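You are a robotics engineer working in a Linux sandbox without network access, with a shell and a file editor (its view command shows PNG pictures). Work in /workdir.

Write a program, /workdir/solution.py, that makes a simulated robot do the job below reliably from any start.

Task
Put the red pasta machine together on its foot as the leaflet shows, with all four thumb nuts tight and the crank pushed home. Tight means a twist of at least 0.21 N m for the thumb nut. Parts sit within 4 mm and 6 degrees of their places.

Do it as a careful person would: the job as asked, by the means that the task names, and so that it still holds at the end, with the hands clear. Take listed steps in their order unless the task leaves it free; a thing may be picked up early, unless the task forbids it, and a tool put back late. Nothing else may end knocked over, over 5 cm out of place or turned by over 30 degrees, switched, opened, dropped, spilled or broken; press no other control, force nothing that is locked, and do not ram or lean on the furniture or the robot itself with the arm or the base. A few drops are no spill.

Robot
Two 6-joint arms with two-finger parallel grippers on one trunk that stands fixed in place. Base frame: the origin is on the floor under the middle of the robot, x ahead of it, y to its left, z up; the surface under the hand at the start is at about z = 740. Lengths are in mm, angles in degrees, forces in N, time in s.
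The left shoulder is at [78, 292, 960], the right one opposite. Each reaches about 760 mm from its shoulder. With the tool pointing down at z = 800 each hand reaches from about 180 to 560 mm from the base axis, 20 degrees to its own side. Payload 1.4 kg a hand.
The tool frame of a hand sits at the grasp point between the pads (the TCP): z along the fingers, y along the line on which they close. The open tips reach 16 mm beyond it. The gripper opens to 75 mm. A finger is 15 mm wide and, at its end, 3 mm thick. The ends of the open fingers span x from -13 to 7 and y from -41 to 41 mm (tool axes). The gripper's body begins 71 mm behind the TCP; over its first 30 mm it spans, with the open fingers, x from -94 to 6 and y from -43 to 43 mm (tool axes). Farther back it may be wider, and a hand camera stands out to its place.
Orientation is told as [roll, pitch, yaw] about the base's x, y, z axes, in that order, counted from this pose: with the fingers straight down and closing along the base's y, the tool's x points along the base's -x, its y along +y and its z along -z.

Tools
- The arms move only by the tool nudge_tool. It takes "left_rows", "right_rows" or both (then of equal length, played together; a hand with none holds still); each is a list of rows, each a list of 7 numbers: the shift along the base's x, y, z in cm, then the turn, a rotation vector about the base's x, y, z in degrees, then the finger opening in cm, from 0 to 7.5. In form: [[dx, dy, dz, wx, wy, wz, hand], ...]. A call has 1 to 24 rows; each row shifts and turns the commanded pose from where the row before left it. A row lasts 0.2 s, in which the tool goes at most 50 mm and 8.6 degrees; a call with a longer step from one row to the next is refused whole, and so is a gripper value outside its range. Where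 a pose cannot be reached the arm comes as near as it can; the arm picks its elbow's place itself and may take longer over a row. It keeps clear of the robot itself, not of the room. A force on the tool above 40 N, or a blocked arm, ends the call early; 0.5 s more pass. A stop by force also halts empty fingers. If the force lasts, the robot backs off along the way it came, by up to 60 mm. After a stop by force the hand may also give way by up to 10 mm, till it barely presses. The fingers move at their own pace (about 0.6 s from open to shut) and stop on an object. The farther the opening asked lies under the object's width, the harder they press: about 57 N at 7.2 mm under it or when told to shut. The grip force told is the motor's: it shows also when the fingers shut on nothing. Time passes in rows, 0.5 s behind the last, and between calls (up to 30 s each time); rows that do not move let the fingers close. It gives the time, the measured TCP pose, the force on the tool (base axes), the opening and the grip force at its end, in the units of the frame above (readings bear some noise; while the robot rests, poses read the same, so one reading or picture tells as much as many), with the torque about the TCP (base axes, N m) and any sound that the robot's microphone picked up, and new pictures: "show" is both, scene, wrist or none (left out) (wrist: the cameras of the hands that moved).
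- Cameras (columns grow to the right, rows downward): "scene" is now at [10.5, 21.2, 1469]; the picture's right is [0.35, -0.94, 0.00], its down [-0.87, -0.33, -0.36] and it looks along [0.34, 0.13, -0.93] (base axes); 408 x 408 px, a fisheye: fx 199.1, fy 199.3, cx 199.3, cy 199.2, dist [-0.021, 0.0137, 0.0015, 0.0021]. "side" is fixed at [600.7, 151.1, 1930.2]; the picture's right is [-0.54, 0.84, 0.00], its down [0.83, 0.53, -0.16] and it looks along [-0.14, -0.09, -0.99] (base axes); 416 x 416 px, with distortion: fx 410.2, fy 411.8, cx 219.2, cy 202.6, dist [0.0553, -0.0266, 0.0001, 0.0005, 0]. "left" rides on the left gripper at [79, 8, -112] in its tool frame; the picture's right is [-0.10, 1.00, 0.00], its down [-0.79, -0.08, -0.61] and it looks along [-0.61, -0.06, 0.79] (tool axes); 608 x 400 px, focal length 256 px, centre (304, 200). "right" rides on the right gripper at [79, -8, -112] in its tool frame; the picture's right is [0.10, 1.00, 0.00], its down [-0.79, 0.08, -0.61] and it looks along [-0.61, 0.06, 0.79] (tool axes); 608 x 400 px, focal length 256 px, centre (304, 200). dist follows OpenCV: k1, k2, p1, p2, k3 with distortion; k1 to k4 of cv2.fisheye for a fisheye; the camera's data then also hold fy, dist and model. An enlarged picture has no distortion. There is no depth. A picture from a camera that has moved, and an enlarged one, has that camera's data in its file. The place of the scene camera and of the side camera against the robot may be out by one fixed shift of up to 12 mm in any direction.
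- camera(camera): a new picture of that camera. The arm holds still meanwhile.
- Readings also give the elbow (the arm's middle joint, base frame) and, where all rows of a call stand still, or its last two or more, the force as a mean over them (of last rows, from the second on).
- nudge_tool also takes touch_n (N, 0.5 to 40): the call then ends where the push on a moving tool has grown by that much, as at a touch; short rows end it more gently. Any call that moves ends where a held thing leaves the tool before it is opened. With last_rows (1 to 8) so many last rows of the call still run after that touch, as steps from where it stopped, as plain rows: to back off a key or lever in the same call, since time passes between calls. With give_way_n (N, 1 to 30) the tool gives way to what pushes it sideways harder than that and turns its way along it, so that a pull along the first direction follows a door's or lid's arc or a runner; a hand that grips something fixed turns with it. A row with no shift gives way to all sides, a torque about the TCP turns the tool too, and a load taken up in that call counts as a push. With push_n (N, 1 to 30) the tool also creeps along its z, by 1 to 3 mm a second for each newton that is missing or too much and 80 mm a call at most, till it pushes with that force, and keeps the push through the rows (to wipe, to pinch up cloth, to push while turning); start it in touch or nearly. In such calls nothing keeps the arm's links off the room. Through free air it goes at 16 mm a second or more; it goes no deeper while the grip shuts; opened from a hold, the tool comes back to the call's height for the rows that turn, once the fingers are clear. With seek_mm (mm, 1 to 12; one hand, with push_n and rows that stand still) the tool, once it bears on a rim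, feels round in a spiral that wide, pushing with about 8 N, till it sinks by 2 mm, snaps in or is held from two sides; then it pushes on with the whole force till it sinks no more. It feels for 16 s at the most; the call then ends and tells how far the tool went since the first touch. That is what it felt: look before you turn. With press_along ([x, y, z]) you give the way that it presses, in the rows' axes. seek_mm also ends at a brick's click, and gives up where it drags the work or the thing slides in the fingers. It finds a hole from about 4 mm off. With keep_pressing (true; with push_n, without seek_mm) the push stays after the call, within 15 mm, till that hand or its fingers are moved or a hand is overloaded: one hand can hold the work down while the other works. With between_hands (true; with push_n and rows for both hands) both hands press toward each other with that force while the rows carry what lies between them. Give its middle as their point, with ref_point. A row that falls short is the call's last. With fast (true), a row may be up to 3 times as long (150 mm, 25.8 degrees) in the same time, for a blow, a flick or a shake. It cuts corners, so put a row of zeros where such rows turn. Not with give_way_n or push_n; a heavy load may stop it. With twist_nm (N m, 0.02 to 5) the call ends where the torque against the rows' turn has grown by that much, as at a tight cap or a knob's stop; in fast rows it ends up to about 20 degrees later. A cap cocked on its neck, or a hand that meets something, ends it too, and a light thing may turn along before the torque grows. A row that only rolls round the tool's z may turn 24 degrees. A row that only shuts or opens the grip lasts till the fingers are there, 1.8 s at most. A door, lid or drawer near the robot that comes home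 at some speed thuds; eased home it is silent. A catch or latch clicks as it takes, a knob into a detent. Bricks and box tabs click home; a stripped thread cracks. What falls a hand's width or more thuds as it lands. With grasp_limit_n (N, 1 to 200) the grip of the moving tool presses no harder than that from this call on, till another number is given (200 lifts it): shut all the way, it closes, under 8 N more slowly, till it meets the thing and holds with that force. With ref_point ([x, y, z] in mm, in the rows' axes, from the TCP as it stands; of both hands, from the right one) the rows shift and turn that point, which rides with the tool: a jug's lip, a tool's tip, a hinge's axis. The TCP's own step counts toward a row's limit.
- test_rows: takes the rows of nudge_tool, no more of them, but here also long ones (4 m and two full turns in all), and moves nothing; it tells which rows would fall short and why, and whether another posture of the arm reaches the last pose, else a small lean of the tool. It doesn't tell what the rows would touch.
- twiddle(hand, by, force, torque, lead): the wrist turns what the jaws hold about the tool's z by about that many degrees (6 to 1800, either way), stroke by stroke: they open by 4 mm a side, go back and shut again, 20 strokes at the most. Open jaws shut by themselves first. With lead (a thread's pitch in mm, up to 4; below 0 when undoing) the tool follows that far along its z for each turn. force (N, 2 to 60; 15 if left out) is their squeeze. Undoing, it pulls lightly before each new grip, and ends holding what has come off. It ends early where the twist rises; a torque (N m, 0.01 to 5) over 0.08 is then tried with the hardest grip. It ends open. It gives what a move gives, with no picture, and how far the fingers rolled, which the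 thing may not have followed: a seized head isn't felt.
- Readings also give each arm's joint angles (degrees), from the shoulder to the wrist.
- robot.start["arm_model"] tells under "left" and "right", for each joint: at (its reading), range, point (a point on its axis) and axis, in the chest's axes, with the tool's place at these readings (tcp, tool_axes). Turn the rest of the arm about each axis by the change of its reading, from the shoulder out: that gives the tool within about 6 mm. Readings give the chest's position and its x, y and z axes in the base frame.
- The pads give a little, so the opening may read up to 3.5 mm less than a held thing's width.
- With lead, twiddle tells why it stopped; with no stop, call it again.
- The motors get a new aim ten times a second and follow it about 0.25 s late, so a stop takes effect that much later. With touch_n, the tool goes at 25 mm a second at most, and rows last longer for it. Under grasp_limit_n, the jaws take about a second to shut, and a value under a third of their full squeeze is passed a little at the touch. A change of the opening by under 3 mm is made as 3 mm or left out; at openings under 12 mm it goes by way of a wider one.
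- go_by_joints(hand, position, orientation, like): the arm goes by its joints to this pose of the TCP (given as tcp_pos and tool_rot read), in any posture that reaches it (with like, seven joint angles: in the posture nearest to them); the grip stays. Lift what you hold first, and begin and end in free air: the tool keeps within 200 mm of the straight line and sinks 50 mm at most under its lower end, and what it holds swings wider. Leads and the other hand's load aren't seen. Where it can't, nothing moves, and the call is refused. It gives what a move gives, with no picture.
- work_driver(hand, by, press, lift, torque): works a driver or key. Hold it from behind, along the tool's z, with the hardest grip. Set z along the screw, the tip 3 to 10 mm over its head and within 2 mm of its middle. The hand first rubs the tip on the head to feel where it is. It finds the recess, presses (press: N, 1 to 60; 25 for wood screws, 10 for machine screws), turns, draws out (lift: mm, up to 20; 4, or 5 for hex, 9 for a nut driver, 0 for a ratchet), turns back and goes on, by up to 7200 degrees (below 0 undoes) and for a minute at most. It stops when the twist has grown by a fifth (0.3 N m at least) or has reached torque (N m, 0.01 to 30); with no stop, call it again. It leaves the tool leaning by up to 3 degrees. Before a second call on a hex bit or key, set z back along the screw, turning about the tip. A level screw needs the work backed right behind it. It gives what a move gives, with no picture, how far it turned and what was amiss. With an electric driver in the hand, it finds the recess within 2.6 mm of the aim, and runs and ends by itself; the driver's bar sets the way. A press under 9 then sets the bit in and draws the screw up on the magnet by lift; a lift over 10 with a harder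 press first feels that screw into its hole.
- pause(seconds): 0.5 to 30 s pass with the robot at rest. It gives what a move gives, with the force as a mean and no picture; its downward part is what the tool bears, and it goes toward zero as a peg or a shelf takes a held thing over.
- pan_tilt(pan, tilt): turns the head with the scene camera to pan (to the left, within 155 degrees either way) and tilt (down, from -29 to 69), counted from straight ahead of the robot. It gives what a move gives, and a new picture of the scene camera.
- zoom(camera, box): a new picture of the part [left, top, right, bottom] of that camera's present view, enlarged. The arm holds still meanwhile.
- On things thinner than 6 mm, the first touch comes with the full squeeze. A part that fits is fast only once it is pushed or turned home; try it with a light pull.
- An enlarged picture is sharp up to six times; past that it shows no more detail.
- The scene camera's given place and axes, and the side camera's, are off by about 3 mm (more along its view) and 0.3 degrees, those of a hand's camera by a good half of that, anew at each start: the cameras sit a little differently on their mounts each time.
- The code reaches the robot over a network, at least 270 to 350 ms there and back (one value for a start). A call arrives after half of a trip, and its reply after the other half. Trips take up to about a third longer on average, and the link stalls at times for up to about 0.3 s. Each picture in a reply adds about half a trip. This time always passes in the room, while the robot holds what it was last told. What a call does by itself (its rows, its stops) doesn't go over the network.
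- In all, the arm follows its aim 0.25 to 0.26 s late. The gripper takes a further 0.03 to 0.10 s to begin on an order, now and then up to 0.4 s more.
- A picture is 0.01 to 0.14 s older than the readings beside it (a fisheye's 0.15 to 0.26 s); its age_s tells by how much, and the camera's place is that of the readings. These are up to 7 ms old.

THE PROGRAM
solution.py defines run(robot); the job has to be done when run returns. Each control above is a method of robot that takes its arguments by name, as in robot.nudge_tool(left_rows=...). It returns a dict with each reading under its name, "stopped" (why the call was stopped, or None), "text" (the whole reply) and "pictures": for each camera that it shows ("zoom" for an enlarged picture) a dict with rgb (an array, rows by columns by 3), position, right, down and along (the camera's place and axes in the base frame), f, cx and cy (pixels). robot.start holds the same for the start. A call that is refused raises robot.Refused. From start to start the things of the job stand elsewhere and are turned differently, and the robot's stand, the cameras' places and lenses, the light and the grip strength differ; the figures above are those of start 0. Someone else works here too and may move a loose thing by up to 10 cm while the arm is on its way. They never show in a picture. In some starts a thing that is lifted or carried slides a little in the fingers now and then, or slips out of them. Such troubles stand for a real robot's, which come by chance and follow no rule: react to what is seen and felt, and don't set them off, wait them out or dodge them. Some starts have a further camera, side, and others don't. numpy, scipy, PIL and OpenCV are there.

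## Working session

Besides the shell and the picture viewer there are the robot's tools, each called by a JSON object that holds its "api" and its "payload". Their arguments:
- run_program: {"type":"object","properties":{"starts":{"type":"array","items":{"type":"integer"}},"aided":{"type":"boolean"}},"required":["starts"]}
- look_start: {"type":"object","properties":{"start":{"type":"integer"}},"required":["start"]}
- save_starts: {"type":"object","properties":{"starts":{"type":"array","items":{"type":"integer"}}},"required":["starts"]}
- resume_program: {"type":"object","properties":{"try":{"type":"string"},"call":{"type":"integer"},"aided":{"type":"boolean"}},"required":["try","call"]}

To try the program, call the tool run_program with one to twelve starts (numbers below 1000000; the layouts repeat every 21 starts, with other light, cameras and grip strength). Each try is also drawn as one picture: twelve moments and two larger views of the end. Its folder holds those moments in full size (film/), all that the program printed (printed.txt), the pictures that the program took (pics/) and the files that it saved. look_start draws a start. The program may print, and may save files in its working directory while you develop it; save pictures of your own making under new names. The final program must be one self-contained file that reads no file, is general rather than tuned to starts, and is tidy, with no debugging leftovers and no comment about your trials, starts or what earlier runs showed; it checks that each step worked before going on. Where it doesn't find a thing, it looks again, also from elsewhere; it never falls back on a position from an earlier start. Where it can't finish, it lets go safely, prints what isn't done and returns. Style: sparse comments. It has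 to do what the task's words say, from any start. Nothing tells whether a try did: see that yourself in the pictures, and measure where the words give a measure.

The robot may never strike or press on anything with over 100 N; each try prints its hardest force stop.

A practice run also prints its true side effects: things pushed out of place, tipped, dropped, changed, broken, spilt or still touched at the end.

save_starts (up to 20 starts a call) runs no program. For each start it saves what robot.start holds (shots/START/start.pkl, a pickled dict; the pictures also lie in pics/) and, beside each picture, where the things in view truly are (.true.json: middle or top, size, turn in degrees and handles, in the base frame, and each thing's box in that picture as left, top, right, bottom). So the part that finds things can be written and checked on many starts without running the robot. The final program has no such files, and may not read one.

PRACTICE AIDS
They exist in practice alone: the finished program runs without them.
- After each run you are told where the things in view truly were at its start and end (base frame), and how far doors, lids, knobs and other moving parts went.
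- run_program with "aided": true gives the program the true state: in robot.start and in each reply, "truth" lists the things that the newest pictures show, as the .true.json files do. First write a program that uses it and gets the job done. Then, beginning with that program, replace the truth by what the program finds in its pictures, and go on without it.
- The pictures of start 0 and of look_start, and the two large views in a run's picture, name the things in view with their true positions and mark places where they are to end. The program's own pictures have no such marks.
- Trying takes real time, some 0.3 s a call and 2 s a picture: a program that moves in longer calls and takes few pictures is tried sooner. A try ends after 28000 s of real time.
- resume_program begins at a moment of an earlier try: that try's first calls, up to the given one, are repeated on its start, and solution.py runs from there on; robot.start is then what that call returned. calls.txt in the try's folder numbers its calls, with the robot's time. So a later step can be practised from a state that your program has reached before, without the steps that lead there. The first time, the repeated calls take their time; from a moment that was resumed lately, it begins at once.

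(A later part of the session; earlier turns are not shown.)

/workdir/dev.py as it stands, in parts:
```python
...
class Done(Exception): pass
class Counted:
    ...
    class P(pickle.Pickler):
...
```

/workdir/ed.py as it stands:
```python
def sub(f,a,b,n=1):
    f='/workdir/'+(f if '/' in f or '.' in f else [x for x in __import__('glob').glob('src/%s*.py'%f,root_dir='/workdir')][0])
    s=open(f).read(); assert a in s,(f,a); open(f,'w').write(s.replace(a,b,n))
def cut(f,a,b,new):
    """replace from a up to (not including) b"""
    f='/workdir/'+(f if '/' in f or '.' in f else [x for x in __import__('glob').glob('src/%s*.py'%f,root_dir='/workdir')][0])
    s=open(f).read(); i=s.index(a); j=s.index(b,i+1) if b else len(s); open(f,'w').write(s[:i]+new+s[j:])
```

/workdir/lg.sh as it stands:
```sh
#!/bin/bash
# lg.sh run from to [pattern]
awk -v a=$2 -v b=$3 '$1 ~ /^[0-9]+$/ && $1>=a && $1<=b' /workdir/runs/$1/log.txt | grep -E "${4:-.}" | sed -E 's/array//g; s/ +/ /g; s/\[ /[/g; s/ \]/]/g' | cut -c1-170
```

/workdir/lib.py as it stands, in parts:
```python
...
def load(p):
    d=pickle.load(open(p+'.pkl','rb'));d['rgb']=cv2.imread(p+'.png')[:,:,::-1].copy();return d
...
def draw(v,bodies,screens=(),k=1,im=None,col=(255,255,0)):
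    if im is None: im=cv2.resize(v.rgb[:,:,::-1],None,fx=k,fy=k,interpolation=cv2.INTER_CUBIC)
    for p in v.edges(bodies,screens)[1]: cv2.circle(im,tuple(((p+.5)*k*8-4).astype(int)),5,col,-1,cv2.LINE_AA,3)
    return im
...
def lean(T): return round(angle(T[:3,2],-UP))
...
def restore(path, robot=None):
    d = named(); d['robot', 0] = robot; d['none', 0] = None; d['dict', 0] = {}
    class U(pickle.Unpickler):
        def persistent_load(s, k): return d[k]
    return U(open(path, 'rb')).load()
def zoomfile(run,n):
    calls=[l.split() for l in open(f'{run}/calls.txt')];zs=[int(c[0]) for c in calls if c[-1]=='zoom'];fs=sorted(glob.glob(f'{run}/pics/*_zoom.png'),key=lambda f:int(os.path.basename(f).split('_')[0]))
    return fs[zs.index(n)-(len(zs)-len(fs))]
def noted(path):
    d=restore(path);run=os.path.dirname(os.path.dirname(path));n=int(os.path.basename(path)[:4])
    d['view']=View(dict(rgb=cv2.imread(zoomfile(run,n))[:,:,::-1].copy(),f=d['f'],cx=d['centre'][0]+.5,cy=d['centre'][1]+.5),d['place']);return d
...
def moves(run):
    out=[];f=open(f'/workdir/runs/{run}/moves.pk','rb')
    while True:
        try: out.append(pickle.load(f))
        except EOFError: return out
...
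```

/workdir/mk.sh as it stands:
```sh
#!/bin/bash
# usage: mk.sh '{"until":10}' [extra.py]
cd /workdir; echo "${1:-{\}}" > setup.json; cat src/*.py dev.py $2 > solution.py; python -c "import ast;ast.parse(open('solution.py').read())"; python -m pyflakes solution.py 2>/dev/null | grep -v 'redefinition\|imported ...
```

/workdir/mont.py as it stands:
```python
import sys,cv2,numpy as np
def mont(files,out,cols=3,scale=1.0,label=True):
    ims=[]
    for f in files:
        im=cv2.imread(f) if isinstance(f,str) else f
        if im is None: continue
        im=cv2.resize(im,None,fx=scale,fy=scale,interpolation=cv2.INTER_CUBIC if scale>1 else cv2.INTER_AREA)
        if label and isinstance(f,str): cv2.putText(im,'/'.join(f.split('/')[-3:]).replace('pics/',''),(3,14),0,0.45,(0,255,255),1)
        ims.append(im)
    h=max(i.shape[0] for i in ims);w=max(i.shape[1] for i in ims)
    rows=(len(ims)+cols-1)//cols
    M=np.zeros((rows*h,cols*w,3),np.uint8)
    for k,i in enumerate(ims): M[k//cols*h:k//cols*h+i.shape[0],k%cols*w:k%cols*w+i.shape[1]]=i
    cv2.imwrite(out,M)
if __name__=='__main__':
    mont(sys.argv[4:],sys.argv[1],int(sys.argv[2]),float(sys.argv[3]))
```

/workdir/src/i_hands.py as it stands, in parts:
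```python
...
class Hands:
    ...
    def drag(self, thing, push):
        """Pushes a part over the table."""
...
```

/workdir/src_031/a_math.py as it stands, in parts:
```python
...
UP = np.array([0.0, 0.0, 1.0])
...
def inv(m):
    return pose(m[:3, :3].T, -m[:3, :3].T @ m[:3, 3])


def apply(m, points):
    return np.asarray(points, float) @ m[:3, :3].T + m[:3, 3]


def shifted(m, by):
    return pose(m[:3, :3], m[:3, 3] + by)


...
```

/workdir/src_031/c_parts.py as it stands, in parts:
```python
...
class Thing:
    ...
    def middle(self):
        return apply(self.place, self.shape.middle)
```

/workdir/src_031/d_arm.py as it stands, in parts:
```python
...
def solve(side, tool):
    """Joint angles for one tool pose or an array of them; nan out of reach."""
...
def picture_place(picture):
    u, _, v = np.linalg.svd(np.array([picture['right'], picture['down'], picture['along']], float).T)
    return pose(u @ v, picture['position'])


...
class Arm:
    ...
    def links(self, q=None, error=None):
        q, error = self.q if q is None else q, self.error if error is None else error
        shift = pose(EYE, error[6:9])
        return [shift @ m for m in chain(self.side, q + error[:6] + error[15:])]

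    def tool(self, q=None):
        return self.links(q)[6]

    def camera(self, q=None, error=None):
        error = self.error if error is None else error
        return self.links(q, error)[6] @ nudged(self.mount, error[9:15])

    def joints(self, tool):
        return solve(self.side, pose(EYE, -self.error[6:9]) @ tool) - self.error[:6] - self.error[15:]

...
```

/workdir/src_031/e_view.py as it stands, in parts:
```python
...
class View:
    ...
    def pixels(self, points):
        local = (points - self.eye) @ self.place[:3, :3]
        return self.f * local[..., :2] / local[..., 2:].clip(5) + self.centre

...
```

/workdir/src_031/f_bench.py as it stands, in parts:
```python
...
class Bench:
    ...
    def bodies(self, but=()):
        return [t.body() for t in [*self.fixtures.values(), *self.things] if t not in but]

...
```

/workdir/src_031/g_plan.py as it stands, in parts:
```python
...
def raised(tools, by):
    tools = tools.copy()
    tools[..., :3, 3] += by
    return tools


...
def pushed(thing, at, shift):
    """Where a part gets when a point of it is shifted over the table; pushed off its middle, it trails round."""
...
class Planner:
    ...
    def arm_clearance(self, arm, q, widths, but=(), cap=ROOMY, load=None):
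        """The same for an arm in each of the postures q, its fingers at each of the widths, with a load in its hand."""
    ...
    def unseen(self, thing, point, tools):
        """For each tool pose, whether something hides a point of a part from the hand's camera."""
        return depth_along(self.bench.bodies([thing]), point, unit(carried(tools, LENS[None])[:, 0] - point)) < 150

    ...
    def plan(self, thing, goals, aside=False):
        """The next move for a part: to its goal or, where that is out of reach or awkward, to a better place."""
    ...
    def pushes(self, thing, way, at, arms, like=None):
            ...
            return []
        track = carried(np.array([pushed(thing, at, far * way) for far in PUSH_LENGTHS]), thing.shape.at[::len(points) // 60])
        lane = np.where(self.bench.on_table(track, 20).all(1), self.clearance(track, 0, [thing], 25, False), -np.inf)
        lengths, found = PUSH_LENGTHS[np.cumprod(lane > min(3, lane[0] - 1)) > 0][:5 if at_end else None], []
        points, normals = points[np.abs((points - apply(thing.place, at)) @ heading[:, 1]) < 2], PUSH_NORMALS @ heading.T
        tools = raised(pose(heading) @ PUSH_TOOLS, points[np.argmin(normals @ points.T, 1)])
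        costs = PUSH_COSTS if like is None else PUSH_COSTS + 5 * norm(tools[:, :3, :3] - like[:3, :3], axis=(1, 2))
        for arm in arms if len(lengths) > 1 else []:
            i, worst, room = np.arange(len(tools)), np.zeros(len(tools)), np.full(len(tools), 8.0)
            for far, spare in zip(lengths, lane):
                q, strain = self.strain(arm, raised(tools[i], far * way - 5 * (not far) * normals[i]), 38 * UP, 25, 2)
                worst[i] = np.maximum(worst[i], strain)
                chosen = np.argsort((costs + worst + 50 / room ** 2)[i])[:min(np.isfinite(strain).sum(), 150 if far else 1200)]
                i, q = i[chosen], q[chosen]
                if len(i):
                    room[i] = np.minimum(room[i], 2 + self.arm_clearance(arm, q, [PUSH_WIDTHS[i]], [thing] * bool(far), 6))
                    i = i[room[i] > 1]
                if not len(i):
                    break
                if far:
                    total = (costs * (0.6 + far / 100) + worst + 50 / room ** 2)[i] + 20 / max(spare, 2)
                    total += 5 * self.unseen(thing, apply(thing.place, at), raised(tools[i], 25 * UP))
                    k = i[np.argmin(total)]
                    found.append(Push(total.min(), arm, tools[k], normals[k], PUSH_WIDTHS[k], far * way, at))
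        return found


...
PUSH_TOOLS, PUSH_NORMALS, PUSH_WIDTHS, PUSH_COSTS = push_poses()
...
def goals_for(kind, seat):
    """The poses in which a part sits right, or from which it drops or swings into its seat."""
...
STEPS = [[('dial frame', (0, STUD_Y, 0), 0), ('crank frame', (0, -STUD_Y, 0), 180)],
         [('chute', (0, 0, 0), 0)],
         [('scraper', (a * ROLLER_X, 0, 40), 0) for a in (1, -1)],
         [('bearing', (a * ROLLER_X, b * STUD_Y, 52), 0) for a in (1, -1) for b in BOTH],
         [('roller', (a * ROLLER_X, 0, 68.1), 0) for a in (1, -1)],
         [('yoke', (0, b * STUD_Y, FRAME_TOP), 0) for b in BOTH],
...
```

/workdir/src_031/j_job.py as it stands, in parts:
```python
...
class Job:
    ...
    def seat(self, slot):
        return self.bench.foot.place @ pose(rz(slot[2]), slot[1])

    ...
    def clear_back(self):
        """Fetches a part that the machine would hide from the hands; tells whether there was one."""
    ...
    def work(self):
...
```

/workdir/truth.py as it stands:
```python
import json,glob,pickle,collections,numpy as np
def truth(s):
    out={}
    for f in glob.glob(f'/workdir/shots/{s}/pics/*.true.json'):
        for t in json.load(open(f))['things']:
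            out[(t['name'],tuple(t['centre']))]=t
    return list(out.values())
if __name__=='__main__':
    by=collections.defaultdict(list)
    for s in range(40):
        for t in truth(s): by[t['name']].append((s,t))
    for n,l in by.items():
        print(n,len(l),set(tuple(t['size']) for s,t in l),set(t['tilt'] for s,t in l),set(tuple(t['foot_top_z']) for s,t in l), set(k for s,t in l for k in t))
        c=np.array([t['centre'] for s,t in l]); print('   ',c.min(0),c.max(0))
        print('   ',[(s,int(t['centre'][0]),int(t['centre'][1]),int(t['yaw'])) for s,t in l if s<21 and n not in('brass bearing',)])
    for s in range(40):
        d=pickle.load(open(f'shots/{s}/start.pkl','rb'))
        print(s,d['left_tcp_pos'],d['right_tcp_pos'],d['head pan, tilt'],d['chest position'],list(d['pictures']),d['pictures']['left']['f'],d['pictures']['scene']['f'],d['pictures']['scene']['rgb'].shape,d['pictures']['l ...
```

```bash
cd /workdir; export OMP_NUM_THREADS=1 OPENBLAS_NUM_THREADS=1; python - <<'E'
from ed import *
cut('g','            i, worst, room = np.arange(len(tools))','                    total += 5 * self.unseen(thing, apply(thing.place, at)','''            i, worst, cramped = np.arange(len(tools)), np.zeros(len(tools)), np.zeros(len(tools))
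            for far, spare in zip(lengths, lane):
                q, strain = self.strain(arm, raised(tools[i], far * way - 5 * (not far) * normals[i]), 38 * UP, 25, 2)
                worst[i] = np.maximum(worst[i], strain)
                chosen = np.argsort((costs + worst + cramped)[i])[:min(np.isfinite(strain).sum(), 150 if far else 1200)]
                i, q = i[chosen], q[chosen]
                if len(i):
                    room = self.arm_clearance(arm, q, [PUSH_WIDTHS[i]], [thing] * bool(far), 6)
                    cramped[i] = np.maximum(cramped[i], 0.8 + ((6 - room) / 2.6) ** 3)
                    i = i[room > -4]
                if not len(i):
                    break
                if far:
                    total = (costs * (0.6 + far / 100) + worst + cramped)[i] + 20 / max(spare, 2)
''')
E
cat > t_l8.py <<'E'
from lib import *
for ck in sys.argv[1:]:
    job=restore(f'runs/031_start71/ck_{ck}.pk');b=job.bench;P=job.planner
    nut=[t for t in b.things if t.kind=='nut' and abs(t.middle()[1])<30][0]
    print(ck,nut.middle())
    for k in range(6):
        t=time.time()
        goals=goals_for('nut',job.seat(STEPS[6][0]));m=P.plan(nut,goals,True)
        if m: print('  move',m.arm.name,m.cost,lean(nut.place@m.tool));break
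        c,p=P.drag(nut)
        if not p: print('  none');break
        q=p.arm.joints(np.array([p.tool,shifted(p.tool,p.shift)]))
        print('  %.0f %.0f'%(c,p.cost),'%.0fs'%(time.time()-t),p.arm.name,'lean',lean(p.tool),'x',p.tool[:3,0],'z',p.tool[:3,2],'n',p.normal,p.width,p.shift,'elbow',q[:,2],'room',P.arm_clearance(p.arm,q,[p.width],[nut],6))
        nut.place=pushed(nut,p.at,p.shift)
E
(python t_l8.py 0035 > o1.txt &  python t_l8.py 0049 > o2.txt; wait); cat o1.txt o2.txt
```

```text
0035 [615.8    5.94 748.5 ]
  128 38 12s right lean 37 x [-0.81  0.27 -0.52] z [ 0.57  0.17 -0.8 ] n [-0.   -0.89 -0.45] 0 [ -0. -30.   0.] elbow [39.52 51.31] room [-0.53 -0.49]
  87 42 6s right lean 55 x [-0.13 -0.56 -0.82] z [ 0.18  0.8  -0.57] n [-0.13 -0.56 -0.82] 14 [ -0. -70.   0.] elbow [45.24 53.66] room [-2.55 -1.97]
  42 13 4s right lean 39 x [-0.95  0.23 -0.21] z [ 0.3   0.55 -0.78] n [-0.   -0.67 -0.74] 0 [ -0. -15.   0.] elbow [39.72 41.82] room [1.76 6.  ]
  27 8 2s right lean 42 x [-0.53 -0.53 -0.66] z [ 0.36  0.56 -0.75] n [-0.53 -0.53 -0.66] 14 [-10.61 -10.61   0.  ] elbow [53.41 60.84] room [6.   3.61]
  15 9 1s right lean 42 x [-0.73 -0.2  -0.66] z [ 0.59  0.3  -0.75] n [-0.73 -0.2  -0.66] 14 [-115.91  -31.06    0.  ] elbow [ 75.41 116.2 ] room [2.9 6. ]
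  move right 8.162863650250683 0
0049 [615.8    5.94 748.5 ]
  173 46 18s left lean 36 x [-0.81  0.06 -0.58] z [ 0.57 -0.12 -0.81] n [-0.   -0.99 -0.1 ] 0 [ -0. -30.   0.] elbow [47.84 33.73] room [-1.12 -1.13]
  124 46 6s right lean 35 x [-0.83  0.01 -0.55] z [ 0.54  0.2  -0.81] n [ 0.21 -0.92 -0.34] 0 [ -0. -15.   0.] elbow [32.5  39.49] room [-0.49 -1.19]
  75 44 4s right lean 55 x [-0.13 -0.56 -0.82] z [ 0.18  0.8  -0.57] n [-0.13 -0.56 -0.82] 14 [ -0. -70.   0.] elbow [31.42 40.11] room [-2.01  2.34]
  27 9 2s right lean 49 x [-0.47 -0.47 -0.74] z [ 0.42  0.62 -0.66] n [-0.47 -0.47 -0.74] 14 [-10.61 -10.61   0.  ] elbow [56.86 63.45] room [4.53 3.75]
  15 9 1s right lean 42 x [-0.73 -0.2  -0.66] z [ 0.59  0.3  -0.75] n [-0.73 -0.2  -0.66] 14 [-115.91  -31.06    0.  ] elbow [ 67.11 110.39] room [2.9 6. ]
  move right 9.764768710434167 0
```

```bash
cd /workdir; cat > x4.py <<'E'
def back_job(job):
    def step(self, slot):
        if self.clear_back(): return False
        raise Done()
    Job.step = step
    job.work()
E
./mk.sh '{"secs":420,"troubles":8,"call_fn":"back_job"}' x4.py
```

```text
(no output)
```

{"api": "run_program", "payload": {"starts": [71,50,29,8], "aided": true}}

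```text
start 71: the program ran to its end; ended at 208 s after 94 calls; force stops 0; side effects: none; picture: runs/032_start71/film.png
truly, at the start (base frame, mm): dial side frame middle [474.0, 198.0, 771.0], turned -116.0 degrees; crank side frame middle [716.0, -306.0, 771.0], turned 63.0 degrees; dough chute middle [402.0, 18.0, 758.0], turned 89.0 degrees; scraper middle [425.0, -270.0, 755.0], turned -89.0 degrees; steel roller middle [325.0, -271.0, 760.0], turned -89.0 degrees; yoke middle [359.0, 397.0, 760.0], turned -179.0 degrees; scraper middle [462.0, -269.0, 755.0], turned -89.0 degrees; steel roller middle [699.0, -153.0, 752.0], turned -6.0 degrees; yoke middle [538.0, 327.0, 760.0], turned 82.0 degrees; brass bearing middle [560.0, 123.0, 755.0], turned 21.0 degrees; brass bearing middle [529.0, 415.0, 755.0], turned -151.0 degrees; brass bearing middle [530.0, 473.0, 755.0], turned 144.0 degrees; brass bearing middle [591.0, 475.0, 755.0], turned 123.0 degrees; hopper middle [347.0, 209.0, 758.0], turned -79.0 degrees; crank middle [510.0, -441.0, 750.0], turned -98.0 degrees; thumb nut middle [622.0, 6.0, 748.0], turned 29.0 degrees
truly, at the end (base frame, mm): dial side frame middle [474.0, 198.0, 771.0], turned -116.0 degrees; crank side frame middle [716.0, -306.0, 771.0], turned 63.0 degrees; dough chute middle [402.0, 18.0, 758.0], turned 89.0 degrees; scraper middle [425.0, -270.0, 755.0], turned -89.0 degrees; steel roller middle [325.0, -271.0, 760.0], turned -89.0 degrees; yoke middle [359.0, 397.0, 760.0], turned -179.0 degrees; scraper middle [462.0, -269.0, 755.0], turned -89.0 degrees; steel roller middle [699.0, -153.0, 752.0], turned -6.0 degrees; yoke middle [538.0, 327.0, 760.0], turned 82.0 degrees; brass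 bearing middle [315.0, 29.0, 755.0], turned 29.0 degrees; brass bearing middle [529.0, 415.0, 755.0], turned -151.0 degrees; brass bearing middle [530.0, 473.0, 755.0], turned 144.0 degrees; brass bearing middle [591.0, 475.0, 755.0], turned 123.0 degrees; hopper middle [347.0, 209.0, 758.0], turned -79.0 degrees; crank middle [510.0, -441.0, 750.0], turned -98.0 degrees; thumb nut middle [630.0, 168.0, 748.0], turned 12.0 degrees
left 19 calls 94 sim 207 real 279 cpu 52

start 50: the program ran to its end; ended at 394 s after 187 calls; force stops 0; side effects: none; picture: runs/032_start50/film.png
truly, at the start (base frame, mm): dial side frame middle [474.0, 198.0, 771.0], turned -116.0 degrees; crank side frame middle [716.0, -306.0, 771.0], turned 63.0 degrees; dough chute middle [402.0, 18.0, 758.0], turned 89.0 degrees; scraper middle [425.0, -270.0, 755.0], turned -89.0 degrees; steel roller middle [325.0, -271.0, 760.0], turned -89.0 degrees; yoke middle [359.0, 397.0, 760.0], turned -179.0 degrees; scraper middle [462.0, -269.0, 755.0], turned -89.0 degrees; steel roller middle [699.0, -153.0, 752.0], turned -6.0 degrees; yoke middle [538.0, 327.0, 760.0], turned 82.0 degrees; brass bearing middle [560.0, 123.0, 755.0], turned 21.0 degrees; brass bearing middle [529.0, 415.0, 755.0], turned -151.0 degrees; brass bearing middle [530.0, 473.0, 755.0], turned 144.0 degrees; brass bearing middle [591.0, 475.0, 755.0], turned 123.0 degrees; hopper middle [347.0, 209.0, 758.0], turned -79.0 degrees; crank middle [510.0, -441.0, 750.0], turned -98.0 degrees; thumb nut middle [622.0, 6.0, 748.0], turned 29.0 degrees
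truly, at the end (base frame, mm): dial side frame middle [474.0, 198.0, 771.0], turned -116.0 degrees; crank side frame middle [716.0, -306.0, 771.0], turned 63.0 degrees; dough chute middle [402.0, 18.0, 758.0], turned 89.0 degrees; scraper middle [425.0, -270.0, 755.0], turned -89.0 degrees; steel roller middle [325.0, -271.0, 760.0], turned -89.0 degrees; yoke middle [359.0, 397.0, 760.0], turned -179.0 degrees; scraper middle [462.0, -269.0, 755.0], turned -89.0 degrees; steel roller middle [374.0, -523.0, 753.0], turned -29.0 degrees; yoke middle [538.0, 327.0, 760.0], turned 82.0 degrees; brass bearing middle [307.0, 30.0, 755.0], turned 29.0 degrees; brass bearing middle [529.0, 415.0, 755.0], turned -151.0 degrees; brass bearing middle [530.0, 473.0, 755.0], turned 144.0 degrees; brass bearing middle [591.0, 475.0, 755.0], turned 123.0 degrees; hopper middle [347.0, 209.0, 758.0], turned -79.0 degrees; crank middle [510.0, -441.0, 750.0], turned -98.0 degrees; thumb nut middle [626.0, 178.0, 748.0], turned 11.0 degrees
left 19 calls 187 sim 393 real 492 cpu 81

start 29: the program ran to its end; ended at 380 s after 192 calls; force stops 0; side effects: none; picture: runs/032_start29/film.png
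truly, at the start (base frame, mm): dial side frame middle [474.0, 198.0, 771.0], turned -116.0 degrees; crank side frame middle [716.0, -306.0, 771.0], turned 63.0 degrees; dough chute middle [402.0, 18.0, 758.0], turned 89.0 degrees; scraper middle [425.0, -270.0, 755.0], turned -89.0 degrees; steel roller middle [325.0, -271.0, 760.0], turned -89.0 degrees; yoke middle [359.0, 397.0, 760.0], turned -179.0 degrees; scraper middle [462.0, -269.0, 755.0], turned -89.0 degrees; steel roller middle [699.0, -153.0, 752.0], turned -6.0 degrees; yoke middle [538.0, 327.0, 760.0], turned 82.0 degrees; brass bearing middle [560.0, 123.0, 755.0], turned 21.0 degrees; brass bearing middle [529.0, 415.0, 755.0], turned -151.0 degrees; brass bearing middle [530.0, 473.0, 755.0], turned 144.0 degrees; brass bearing middle [591.0, 475.0, 755.0], turned 123.0 degrees; hopper middle [347.0, 209.0, 758.0], turned -79.0 degrees; crank middle [510.0, -441.0, 750.0], turned -98.0 degrees; thumb nut middle [622.0, 6.0, 748.0], turned 29.0 degrees
truly, at the end (base frame, mm): dial side frame middle [474.0, 198.0, 771.0], turned -116.0 degrees; crank side frame middle [716.0, -306.0, 771.0], turned 63.0 degrees; dough chute middle [402.0, 18.0, 758.0], turned 89.0 degrees; scraper middle [425.0, -270.0, 755.0], turned -89.0 degrees; steel roller middle [325.0, -271.0, 760.0], turned -89.0 degrees; yoke middle [359.0, 397.0, 760.0], turned -179.0 degrees; scraper middle [462.0, -269.0, 755.0], turned -89.0 degrees; steel roller middle [379.0, -525.0, 753.0], turned -29.0 degrees; yoke middle [538.0, 327.0, 760.0], turned 82.0 degrees; brass bearing middle [542.0, 181.0, 747.0], turned -115.0 degrees; brass bearing middle [529.0, 415.0, 755.0], turned -151.0 degrees; brass bearing middle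 [530.0, 473.0, 755.0], turned 144.0 degrees; brass bearing middle [591.0, 475.0, 755.0], turned 123.0 degrees; hopper middle [347.0, 209.0, 758.0], turned -79.0 degrees; crank middle [510.0, -441.0, 750.0], turned -98.0 degrees; thumb nut middle [314.0, -50.0, 748.0], turned -42.0 degrees
left 19 calls 192 sim 379 real 488 cpu 72

start 8: the program ran to its end; ended at 361 s after 164 calls; force stops 0; side effects: none; picture: runs/032_start8/film.png
truly, at the start (base frame, mm): dial side frame middle [474.0, 198.0, 771.0], turned -116.0 degrees; crank side frame middle [716.0, -306.0, 771.0], turned 63.0 degrees; dough chute middle [402.0, 18.0, 758.0], turned 89.0 degrees; scraper middle [425.0, -270.0, 755.0], turned -89.0 degrees; steel roller middle [325.0, -271.0, 760.0], turned -89.0 degrees; yoke middle [359.0, 397.0, 760.0], turned -179.0 degrees; scraper middle [462.0, -269.0, 755.0], turned -89.0 degrees; steel roller middle [699.0, -153.0, 752.0], turned -6.0 degrees; yoke middle [537.0, 327.0, 760.0], turned 82.0 degrees; brass bearing middle [560.0, 124.0, 755.0], turned 21.0 degrees; brass bearing middle [529.0, 415.0, 755.0], turned -151.0 degrees; brass bearing middle [530.0, 473.0, 755.0], turned 144.0 degrees; brass bearing middle [591.0, 475.0, 755.0], turned 123.0 degrees; hopper middle [347.0, 210.0, 758.0], turned -79.0 degrees; crank middle [511.0, -441.0, 750.0], turned -98.0 degrees; thumb nut middle [622.0, 6.0, 748.0], turned 29.0 degrees
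truly, at the end (base frame, mm): dial side frame middle [474.0, 198.0, 771.0], turned -116.0 degrees; crank side frame middle [716.0, -306.0, 771.0], turned 63.0 degrees; dough chute middle [402.0, 18.0, 758.0], turned 89.0 degrees; scraper middle [425.0, -270.0, 755.0], turned -89.0 degrees; steel roller middle [325.0, -271.0, 760.0], turned -89.0 degrees; yoke middle [359.0, 397.0, 760.0], turned -179.0 degrees; scraper middle [462.0, -269.0, 755.0], turned -89.0 degrees; steel roller middle [381.0, -514.0, 752.0], turned -29.0 degrees; yoke middle [537.0, 327.0, 760.0], turned 82.0 degrees; brass bearing middle [307.0, 22.0, 755.0], turned 33.0 degrees; brass bearing middle [529.0, 415.0, 755.0], turned -151.0 degrees; brass bearing middle [530.0, 473.0, 755.0], turned 144.0 degrees; brass bearing middle [591.0, 475.0, 755.0], turned 123.0 degrees; hopper middle [347.0, 210.0, 758.0], turned -79.0 degrees; crank middle [511.0, -441.0, 750.0], turned -98.0 degrees; thumb nut middle [618.0, 184.0, 748.0], turned 48.0 degrees
left 19 calls 164 sim 361 real 444 cpu 66
```

```bash
cd /workdir; for s in 71 50 29 8; do echo "--- $s"; grep -E "==|TROUBLE|dragged|TEXT|found|forgot" runs/032_start$s/log.txt | sed -E 's/array//g; s/ +/ /g; s/\[ /[/g' | cut -c1-135; done
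```

```text
--- 71
 11 10 == bearing left from [553.97 123.39 755. ] to [305. 25. 740.] cost 8.2 final 0 rough 0 gap 9 lean 36 36 slant [0. 0. 0.] pinch [
 36 78 == drag nut left [615.61 5.97 748.5 ] [0. 50. 0.] cost 107.0
 48 108 dragged [1.12 28.79 1.54 0.09 -0.59 0.15] of [0. 30. 0.] [-0.6 0. 0.4]
 62 119 forgot bearing [309.16 23.23 755.08] 0.375127590123928 0.48594165061454764
 62 119 found [('bearing', ([308.97, 28.67, 754.99]), ([-0., -0., 1.])), ('nut', ([620.44, 32.68, 748.5 ]), ([0., 0., 1.]))] missing []
 62 119 == drag nut left [620.44 32.68 748.5 ] [0. 30. 0.] cost 94.4
 69 152 dragged [1. 27.63 4.32 -0.46 -0.19 0. ] of [0. 30. 0.] [2.6 0.2 0.2]
 71 155 == drag nut left [618.77 47.94 748.35] [-3.88 14.49 0. ] cost 73.7
 79 177 dragged [-2.89 13.84 -0.7 -0.02 -0.45 0.27] of [-3.88 14.49 0. ] [-0.7 0.8 -0.9]
 81 179 == drag nut left [614.85 57.31 747.69] [0. 120. 0.] cost 70.9
 92 205 dragged [2.04 116.96 -0.89 -0.69 -0.49 -0.06] of [0. 120. 0.] [-0.5 0.6 -0.3]
--- 50
 11 10 == bearing left from [562.76 122.36 755. ] to [305. 25. 740.] cost 8.3 final 0 rough 0 gap 9 lean 36 36 slant [0. 0. 0.] pinch [
 34 75 == roller right from [702.2 -154. 752.36] to [380. -500. 752.44] cost 8.4 final 0 rough 0 gap 9 lean 45 45 slant [0. 0. 0.] pinc
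 46 110 TROUBLE the roller is gone
 59 126 forgot bearing [309.16 21.82 755.45] 0.11637724726653297 0.46218071464863125
 59 126 found [('bearing', ([309.65, 29.12, 755. ]), ([-0., 0., 1.])), ('roller', ([702.03, -153.98, 752.37]), ([0., 0., 1.]))] missing
 59 126 == roller right from [702.03 -153.98 752.37] to [380. -500. 752.44] cost 10.0 final 0 rough 0 gap 9 lean 46 46 slant [0. 0. 0.]
 79 176 == drag nut left [623.88 4.81 748.5 ] [0. 30. 0.] cost 98.3
 90 207 dragged [1.49 11.68 1.6 -0.61 -0.63 -0.14] of [0. 15. 0.] [1.7 -0.8 -0.4]
 105 222 found [('nut', ([624.55, 12.22, 748.5 ]), ([0., 0., 1.]))] missing []
 105 222 == drag nut left [624.55 12.22 748.5 ] [0. 120. 0.] cost 64.7
 117 257 dragged [3.83 29.71 -2.38 -0.24 -0.7 0.15] of [0. 30. 0.] [-1.6 0.8 0.6]
 132 270 found [('nut', ([630.02, 36.07, 748.5 ]), ([0., 0., 1.]))] missing []
 132 270 == drag nut left [630.02 36.07 748.5 ] [-7.76 28.98 0. ] cost 96.4
 141 306 dragged [-1.29 14.44 0.24 -0.64 -0.62 0.02] of [-3.88 14.49 0. ] [1.1 -0.4 -0.1]
 143 308 == drag nut left [625.12 39.23 748.55] [0. 30. 0.] cost 125.1
 149 328 dragged [4.59 28.19 3.7 -0.85 -1.22 0.05] of [0. 30. 0.] [-1.9 0. 0.3]
 164 340 found [('nut', ([628.76, 60.8 , 748.5 ]), ([0., 0., 1.]))] missing []
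 164 340 == drag nut left [628.76 60.8 748.5 ] [-7.5 12.99 0. ] cost 67.2
 172 365 dragged [-8.4 8.45 -0.89 0.19 -0.33 -0.2 ] of [-7.5 12.99 0. ] [0.1 0.1 0. ]
 174 368 == drag nut left [620.63 62.56 748.63] [0. 120. 0.] cost 57.7
 185 390 dragged [1.29 119.24 -1.24 -0.79 -0.09 0.2 ] of [0. 120. 0.] [-4.5 0. 0.4]
--- 29
 11 10 == bearing left from [556.38 124.81 755. ] to [305. 25. 740.] cost 8.2 final 0 rough 0 gap 9 lean 36 36 slant [0. 0. 0.] pinch [
 29 66 TEXT stopped in row 9 (left hand): the held thing left the tool; the commanded pose is now the measured one ['heard: thud', 'sto
 29 66 TROUBLE stopped in row 9 (left hand): the held thing left the tool; the commanded pose is now the measured one
 42 77 found [] missing ['bearing']
 42 77 found [] missing ['bearing']
 45 87 found [('bearing', ([533.51, 193.93, 757.32]), ([0.01, 0.01, 1. ]))] missing []
 50 87 == roller right from [693.74 -151.81 752.38] to [380. -500. 752.44] cost 7.8 final 0 rough 0 gap 9 lean 45 45 slant [0. 0. 0.] p
 62 123 TROUBLE the roller is gone
 74 138 found [('roller', ([693.66, -151.9 , 752.38]), ([0., 0., 1.]))] missing []
 74 138 == roller right from [693.66 -151.9 752.38] to [380. -500. 752.44] cost 9.7 final 0 rough 0 gap 9 lean 46 46 slant [0. 0. 0.] p
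 96 190 == drag nut left [617.24 6.97 748.5 ] [0. 30. 0.] cost 102.7
 106 219 dragged [2.21 28.91 -0.47 -0.28 -0.65 0.19] of [0. 30. 0.] [-1.6 0.5 -0.1]
 121 234 found [('nut', ([621.66, 34.27, 748.5 ]), ([0., 0., 1.]))] missing []
 121 234 == drag nut left [621.66 34.27 748.5 ] [0. 30. 0.] cost 91.3
 127 262 dragged [4.82 26.46 4.68 -1.07 -1.39 -0.26] of [0. 30. 0.] [1.3 -0.2 0.7]
 142 274 found [('nut', ([623.09, 51. , 748.5 ]), ([0., 0., 1.]))] missing []
 142 274 == drag nut left [623.09 51. 748.5 ] [-7.76 28.98 0. ] cost 72.1
 150 302 dragged [-0.11 14.22 2.76 0.12 -0.99 0.03] of [-3.88 14.49 0. ] [-1.3 0. -0.4]
 152 305 == drag nut left [620.42 59.86 748.58] [-3.88 14.49 0. ] cost 62.9
 160 321 dragged [-1.56 12.91 -0.81 -0.43 -0.65 -0.19] of [-3.88 14.49 0. ] [0.6 -0.7 -0.4]
 162 324 == drag nut left [618.19 69.74 749.06] [0. 70. 0.] cost 38.8
 173 345 dragged [3.38 64.04 -0.49 -0.76 -0.69 -0.68] of [0. 70. 0.] [-3.2 0.6 0.9]
 175 347 == nut left from [622.77 130.36 748.46] to [305. -50. 740.] cost 13.4 final 0 rough 0 gap 9 lean 27 27 slant [0. 0. 0.] pinch 
--- 8
 11 10 == bearing left from [564.49 130.15 754.99] to [305. 25. 740.] cost 8.2 final 0 rough 0 gap 9 lean 36 36 slant [0. 0. 0.] pinch 
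 35 76 == roller right from [701.63 -146.31 752.38] to [355. -475. 752.44] cost 8.5 final 0 rough 0 gap 9 lean 45 45 slant [0. 0. 0.] p
 47 110 TROUBLE out of reach
 47 110 == roller right from [726.48 -142.75 751.58] to [355. -475. 752.44] cost 13.5 final 0 rough 0 gap 9 lean 45 46 slant [0. 0. 0.]
 59 136 TROUBLE missed the roller
 72 150 forgot bearing [310.52 23.55 755.28] 0.2313959679236779 0.4586042753323091
 72 150 found [('bearing', ([310.85, 29.6 , 755. ]), ([-0., -0., 1.]))] missing []
 72 150 == roller right from [722.4 -142.83 752.95] to [380. -500. 752.44] cost 14.2 final 0 rough 1 gap 9 lean 44 46 slant [0. 0. 0.] 
 93 200 == drag nut left [625.13 12.57 748.5 ] [0. 120. 0.] cost 75.5
 105 234 dragged [2.45 29.33 -1.94 -0.11 -0.52 0.14] of [0. 30. 0.] [3.2 -0.6 -0.3]
 120 249 found [('nut', ([630.42, 36.65, 748.5 ]), ([0., 0., 1.]))] missing []
 120 249 == drag nut left [630.42 36.65 748.5 ] [0. 30. 0.] cost 91.1
 128 284 dragged [1.79 26.96 3.87 -0.64 -0.92 -0.26] of [0. 30. 0.] [0.1 0.3 -0.2]
 130 286 == drag nut left [628.15 57.49 748.02] [-3.88 14.49 0. ] cost 74.5
 140 312 dragged [-4.11 15.19 -2.12 0.51 0.11 0.33] of [-3.88 14.49 0. ] [1.5 0.4 0.1]
 142 314 == drag nut left [626.7 69.8 748.07] [-3.88 14.49 0. ] cost 75.0
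 150 333 dragged [-2.09 10.83 -0.02 -0.72 -0.43 -0.51] of [-3.88 14.49 0. ] [-1.5 -0.3 1. ]
 152 336 == drag nut left [622.32 78.44 748.23] [0. 120. 0.] cost 42.2
 162 358 dragged [-0.19 115.1 -2.64 -0.86 -0.22 -0.46] of [0. 120. 0.] [3. 0.2 -0.4]
```

```bash
cd /workdir; ./lg.sh 032_start50 41 47; ./lg.sh 032_start29 58 62; ./lg.sh 032_start8 43 59; ls runs/032_start50/n/004[3-6]*.jpg runs/032_start29/n/00{59,60,61,62}*.jpg runs/032_start8/n/00{45,46,47,5}*.jpg 2>/dev/null | tr '\n' ' '
```

```text
 41 99 anchor [2.54 -1.09 0.95 0.16 0.04 -0.4] q 0.79 n 2607
 42 105 travel right 20 rows; miss [0.1 0.01 0.02 -0.47 0.41 -0.1] [1.79 0.32 0.18] bias [0.04 -0.12 -0.24 0.04 0.09 -0.05]
 43 105 anchor [-1. 1.97 3.16 -0.39 0.94 -0.37] q 0.74 n 2229
 44 110 travel right 14 rows; miss [-0.18 4.28 -3.06 1.95 -0.2 0.6] [-7.79 -3.18 -31.85] bias [0.08 -0.42 0.06 -0.26 0.14 -0.2]
 45 110 others [(421, -141, np.False_, ([0. , -0.01, 1.])), (267, -171, np.False_, ([-0., 0., 1.])), (349, -185, np.False_, ([0. , -0.03, 1.])), (363, -132, np.False_, ([
 45 110 spot [(([-1.06, -10.07, 5.03, -0.13, -1. , -11.92]), 'agree 0.78 q 0.17 shown 0.96')]
 46 110 anchor [3.94 -46.04 -3.55 -3.75 2.51 -1.8] q 0.39 n 1385
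 46 110 TROUBLE the roller is gone
 46 110 CHECKPOINT 19
 47 116 travel right 18 rows; miss [0.08 0.2 1.19 -0.2 0.38 -0.69] [-2.1 -1.04 -6.59] bias [0.06 -0.47 -0.24 -0.21 0.05 -0.02]
 58 118 travel right 20 rows; miss [0.21 -0.34 0.67 -0.34 0.18 -0.16] [-1.93 0.31 -1.09] bias [-0.04 -0.14 -0.28 0.09 -0.09 -0.13]
 59 118 anchor [0.35 1.89 1.07 -0.01 0.53 -0.37] q 0.76 n 2290
 60 123 travel right 14 rows; miss [-0.07 1.78 -4.22 1.09 -0.31 0.46] [7.58 2.43 5.83] bias [-0.03 -0.44 0.02 -0.18 -0.01 -0.25]
 61 123 others [(146, -28, np.False_, ([0. , -0.11, 0.99])), (119, -71, np.False_, ([0. , -0.01, 1.]))]
 61 123 spot [(([6.29, 14.11, 0.67, -0.6 , -5.99, 2.05]), 'agree 0.22 q 0.41 shown 0.47')]
 62 123 anchor [-16.02 -48.84 -25.16 -2.26 1.15 -1.86] q 0.47 n 757
 62 123 TROUBLE the roller is gone
 62 123 CHECKPOINT 19
 43 99 anchor [1.59 -0.06 0.57 0.45 0.45 -0.11] q 0.81 n 2598
 44 105 travel right 20 rows; miss [0.16 -0.18 0.62 -0.99 0.66 -0.22] [1.47 -0.04 -1.25] bias [-0.01 -0.2 -0.13 -0.02 0.13 -0.04]
 45 105 anchor [-0.36 1.57 2.43 -0.03 1.05 -0.55] q 0.77 n 2246
 46 110 travel right 14 rows; miss [-0.23 -0.47 -0.27 -0.76 -0.35 0.4] [5.18 -0. 8.7] bias [0.04 -0.09 -0.07 0.17 0.21 -0.14]
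 47 110 spot [(([18.25, 0.25, -10.4 , -0.52, 1.51, -0.45]), 'agree 0.75 q 0.72 shown 0.60')]
 47 110 TROUBLE out of reach
 47 110 CHECKPOINT 19
 47 110 == roller right from [726.48 -142.75 751.58] to [355. -475. 752.44] cost 13.5 final 0 rough 0 gap 9 lean 45 46 slant [0. 0. 0.] pinch [-0.44 16.12 2.07] [0.98 -0.
 47 110 cpu 4.4
 48 117 travel right 4 rows; miss [0.23 -0.87 2.67 -0.23 0.21 -0.05] [-8.34 0.36 -7.77] bias [-0.02 0.13 -0.37 0.23 0.16 -0.13]
 49 117 spot [(([-3.75, 0.74, 1.89, 0.99, 1.68, 0.63]), 'agree 0.66 q 0.65 shown 0.99')]
 51 120 spot [(([17.07, 7.69, 3.25, -0.18, -0.6 , -1.01]), 'agree 0.55 q 0.49 shown 0.89')]
 52 122 pulse [0. 0. 0. -1.03 0.15 -0.19] got [0.02 0.39 -0.88 -0.08 0.05 -0.39]
 52 122 at 14 miss in tool [1.35 -0.07 0.39 0.25 0.39 -0.28]
 54 126 pulse [0. 1.2 0. -1.24 0. 0.] got [-0.05 -1.03 2.23 -1.25 -0.02 -0.02]
 55 128 pulse [0. 1.27 0. -1.72 0. 0.26] got [0.1 -0.41 0.61 -0.48 0.1 0.31]
 55 128 at 0 miss in tool [-6.34 2.52 -9.59 0.02 -0.1 0.1]
 56 130 dipped from 11.635182554543462 to [-2.3 -0.94 9.94 -0.03 0.17 -0.21]
 57 132 dipped from 9.914611910147528 to [-2.67 -0.52 10.43 -0.12 0.11 -0.2]
 57 132 width 42.9 of 25
 59 136 TROUBLE missed the roller
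 59 136 CHECKPOINT 19
runs/032_start29/n/0059_anchor.jpg runs/032_start29/n/0061_spot.jpg runs/032_start29/n/0062_anchor.jpg runs/032_start50/n/0043_anchor.jpg runs/032_start50/n/0045_spot.jpg runs/032_start50/n/0046_anchor.jpg runs/032_start8/n/0045_anchor.jpg runs/032_start8/n/0047_spot.jpg runs/032_start8/n/0051_spot.jpg 
```

```bash
cd /workdir; export OMP_NUM_THREADS=1 OPENBLAS_NUM_THREADS=1; python mont.py v/a.png 3 0.8 runs/032_start50/n/004{5_spot,6_anchor}.jpg runs/032_start29/n/006{1_spot,2_anchor}.jpg runs/032_start8/n/00{47,51}_spot.jpg; python - <<'E'
from lib import *
for run,n in (('032_start50',44),('032_start29',60),('032_start8',46)):
    m=[m for m in moves(run) if m['n']==n][0];print(run,'q0',m['q0'],'aim',m['aims'][-1],'q',m['q'],m['force'],m['error'][:9]);print(m['aims'][-7:-2])
E
```

```text
032_start50 q0 [24.25 22.6  83.83 46.83 85.15 49.04] aim [ 15.62  79.77  24.91  35.99 105.19  14.76] q [ 15.41  84.18  22.09  37.9  104.89  15.41] [ 2.4  0.9 -1.8] [ -0.42  -0.96   0.16  -2.9   -0.08   1.07 -12.78   4.78  -0.4 ]
[[ 15.78  68.92  34.47  37.1  106.01  15.46]
 [ 15.95  75.54  29.15  35.89 106.12  15.59]
 [ 16.07  80.49  25.16  34.98 106.2   15.68]
 [ 16.11  82.14  23.83  34.67 106.23  15.71]
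 [ 16.11  82.14  23.83  34.67 106.23  15.71]]
032_start29 q0 [24.25 22.45 84.18 47.14 84.69 48.82] aim [ 15.4   75.84  34.15  30.24 105.17  14.7 ] q [ 15.38  77.76  30.22  31.24 104.95  15.29] [ 5.9  0.7 -0.7] [ -0.37  -1.87   1.03  -2.66  -0.02   1.15 -16.03   9.55  -0.74]
[[ 15.57  66.04  41.28  32.8  106.    15.4 ]
 [ 15.72  72.11  37.19  30.9  106.1   15.51]
 [ 15.84  76.66  34.12  29.48 106.18  15.6 ]
 [ 15.88  78.18  33.09  29.01 106.21  15.63]
 [ 15.88  78.18  33.09  29.01 106.21  15.63]]
032_start8 q0 [24.36 22.83 83.54 46.97 85.4  48.64] aim [ 15.62  78.72  27.16  34.55 105.48  14.83] q [ 15.4   78.46  27.03  33.81 105.01  15.28] [ 2.9  1.1 -0.4] [ -0.57  -0.98   0.49  -3.34  -0.13   1.13 -13.75  13.23   0.14]
[[ 15.77  68.12  36.2   35.93 106.21  15.5 ]
 [ 15.93  74.62  31.15  34.56 106.32  15.62]
 [ 16.05  79.48  27.37  33.54 106.4   15.72]
 [ 16.09  81.1   26.1   33.2  106.43  15.75]
 [ 16.09  81.1   26.1   33.2  106.43  15.75]]
```

View /workdir/v/a.png

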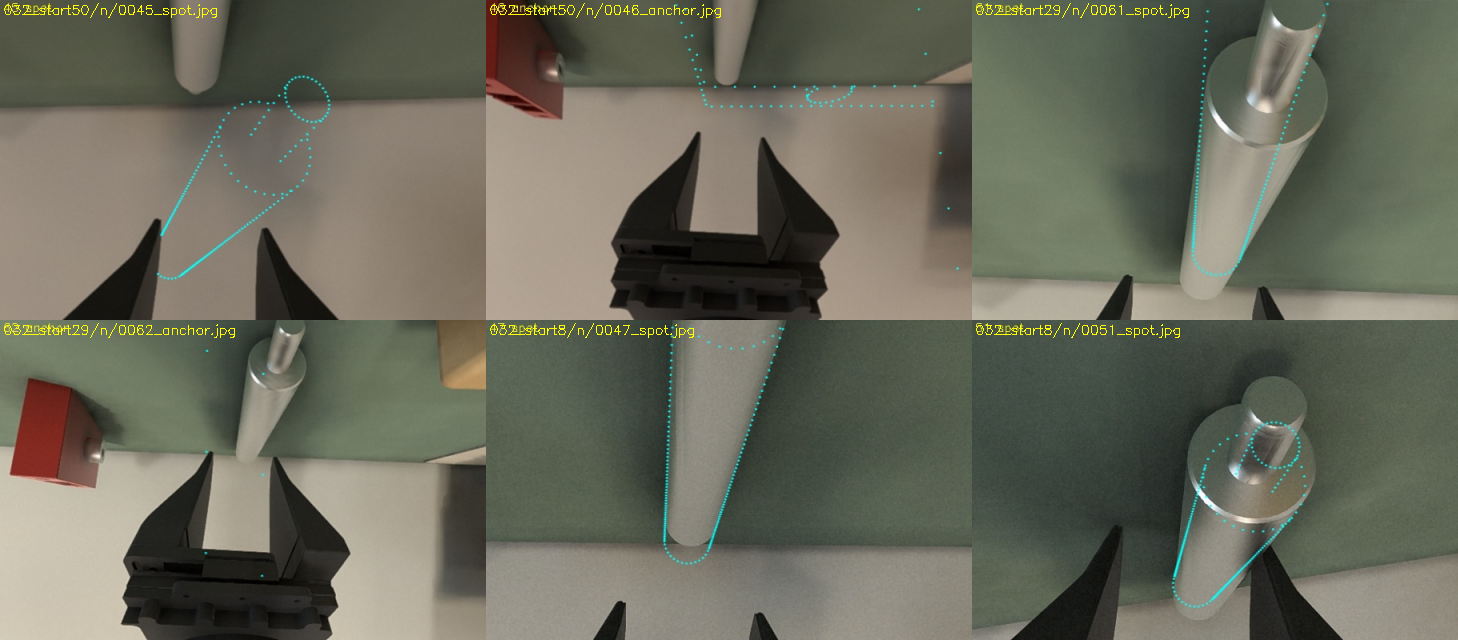

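```bash
cd /workdir; export OMP_NUM_THREADS=1 OPENBLAS_NUM_THREADS=1; python - <<'E'
from lib import *
import json
for run,ns in (('032_start50',(43,45,46)),('032_start29',(59,61,62)),('032_start8',(45,47))):
    job=restore(sorted(glob.glob(f'runs/{run}/ck_*.pk'))[0]);arm=job.arms[1]
    for n in ns:
        j=json.load(open(zoomfile('runs/'+run,n)[:-4]+'.json'));Pp=picture_place(j)
        print(run,n,solve(-1,Pp@inv(arm.mount)),j.get('age_s'))
    print([ (m['n'],m['q0'],m['q']) for m in moves(run) if ns[0]<m['n']<ns[-1]+2])
E
sed -n 42,48p runs/032_start50/calls.txt
```

```text
032_start50 43 [24.21 22.55 83.93 46.78 85.02 48.96] 0.036
032_start50 45 [ 15.38  83.8   21.05  39.11 104.73  15.33] 0.018
032_start50 46 [ 15.36  83.33  21.01  38.63 104.74  15.31] 0.039
[(44, array([24.25, 22.6 , 83.83, 46.83, 85.15, 49.04]), array([ 15.41,  84.18,  22.09,  37.9 , 104.89,  15.41])), (47, array([ 15.41,  84.18,  22.09,  37.9 , 104.89,  15.41]), array([ -7.92, -24.8 , 109.19,  74.8 ,  90.38,  -0.69]))]
032_start29 59 [24.22 22.38 84.34 47.01 84.73 48.73] 0.054
032_start29 61 [ 15.37  77.41  32.12  30.82 105.    15.09] 0.045
032_start29 62 [ 15.38  77.43  32.08  30.85 105.    15.08] 0.032
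[(60, array([24.25, 22.45, 84.18, 47.14, 84.69, 48.82]), array([ 15.38,  77.76,  30.22,  31.24, 104.95,  15.29])), (63, array([ 15.38,  77.76,  30.22,  31.24, 104.95,  15.29]), array([ -8.43, -25.32, 108.41,  75.01,  89.99,  -0.89]))]
032_start8 45 [24.42 22.77 83.67 46.9  85.48 48.64] 0.103
032_start8 47 [ 15.45  78.33  27.73  33.54 105.02  15.25] 0.092
[(46, array([24.36, 22.83, 83.54, 46.97, 85.4 , 48.64]), array([ 15.4 ,  78.46,  27.03,  33.81, 105.01,  15.28])), (48, array([ 15.4 ,  78.46,  27.03,  33.81, 105.01,  15.28]), array([12.31, 73.79, 41.2 , 25.8 , 95.41, 20.23]))]
42 105.1 s nudge_tool
43 105.4 s zoom
44 109.9 s nudge_tool
45 110.2 s zoom
46 111.0 s zoom
47 116.3 s nudge_tool
48 117.3 s go_by_joints
```

```bash
cd /workdir; export OMP_NUM_THREADS=1 OPENBLAS_NUM_THREADS=1; python - <<'E'
from lib import *
ims=[]
for run,n,ck in (('032_start50',46,'0046'),('032_start29',62,'0062')):
    job=restore(f'runs/{run}/ck_{ck}.pk');d=noted(f'runs/{run}/n/{n:04d}_anchor.pk');v=d['view']
    m=[m for m in moves(run) if m['n']<n][-1];arm=job.arms[1];v.place=arm.camera(m['q'],m['error'])
    print(v.place,arm.links(m['q'],m['error'])[6][:3,3])
    im=draw(v,job.bench.bodies());pl,h=job.bench.table
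    for p in v.pixels(apply(pl,[(h[0],y,0) for y in range(-400,100,10)])): cv2.circle(im,tuple(np.int32(p).tolist()),2,(0,0,255),-1)
    ims.append(im)
cv2.imwrite('v/a.png',np.hstack(ims))
E
```

```text
[[   0.05    0.19    0.98  551.97]
 [   1.      0.06   -0.06 -148.15]
 [  -0.07    0.98   -0.18  802.35]
 [   0.      0.      0.      1.  ]] [ 686.09 -155.76  772.71]
[[   0.06    0.11    0.99  556.91]
 [   1.      0.04   -0.06 -139.64]
 [  -0.05    0.99   -0.11  828.7 ]
 [   0.      0.      0.      1.  ]] [ 693.   -148.35  809.  ]
```

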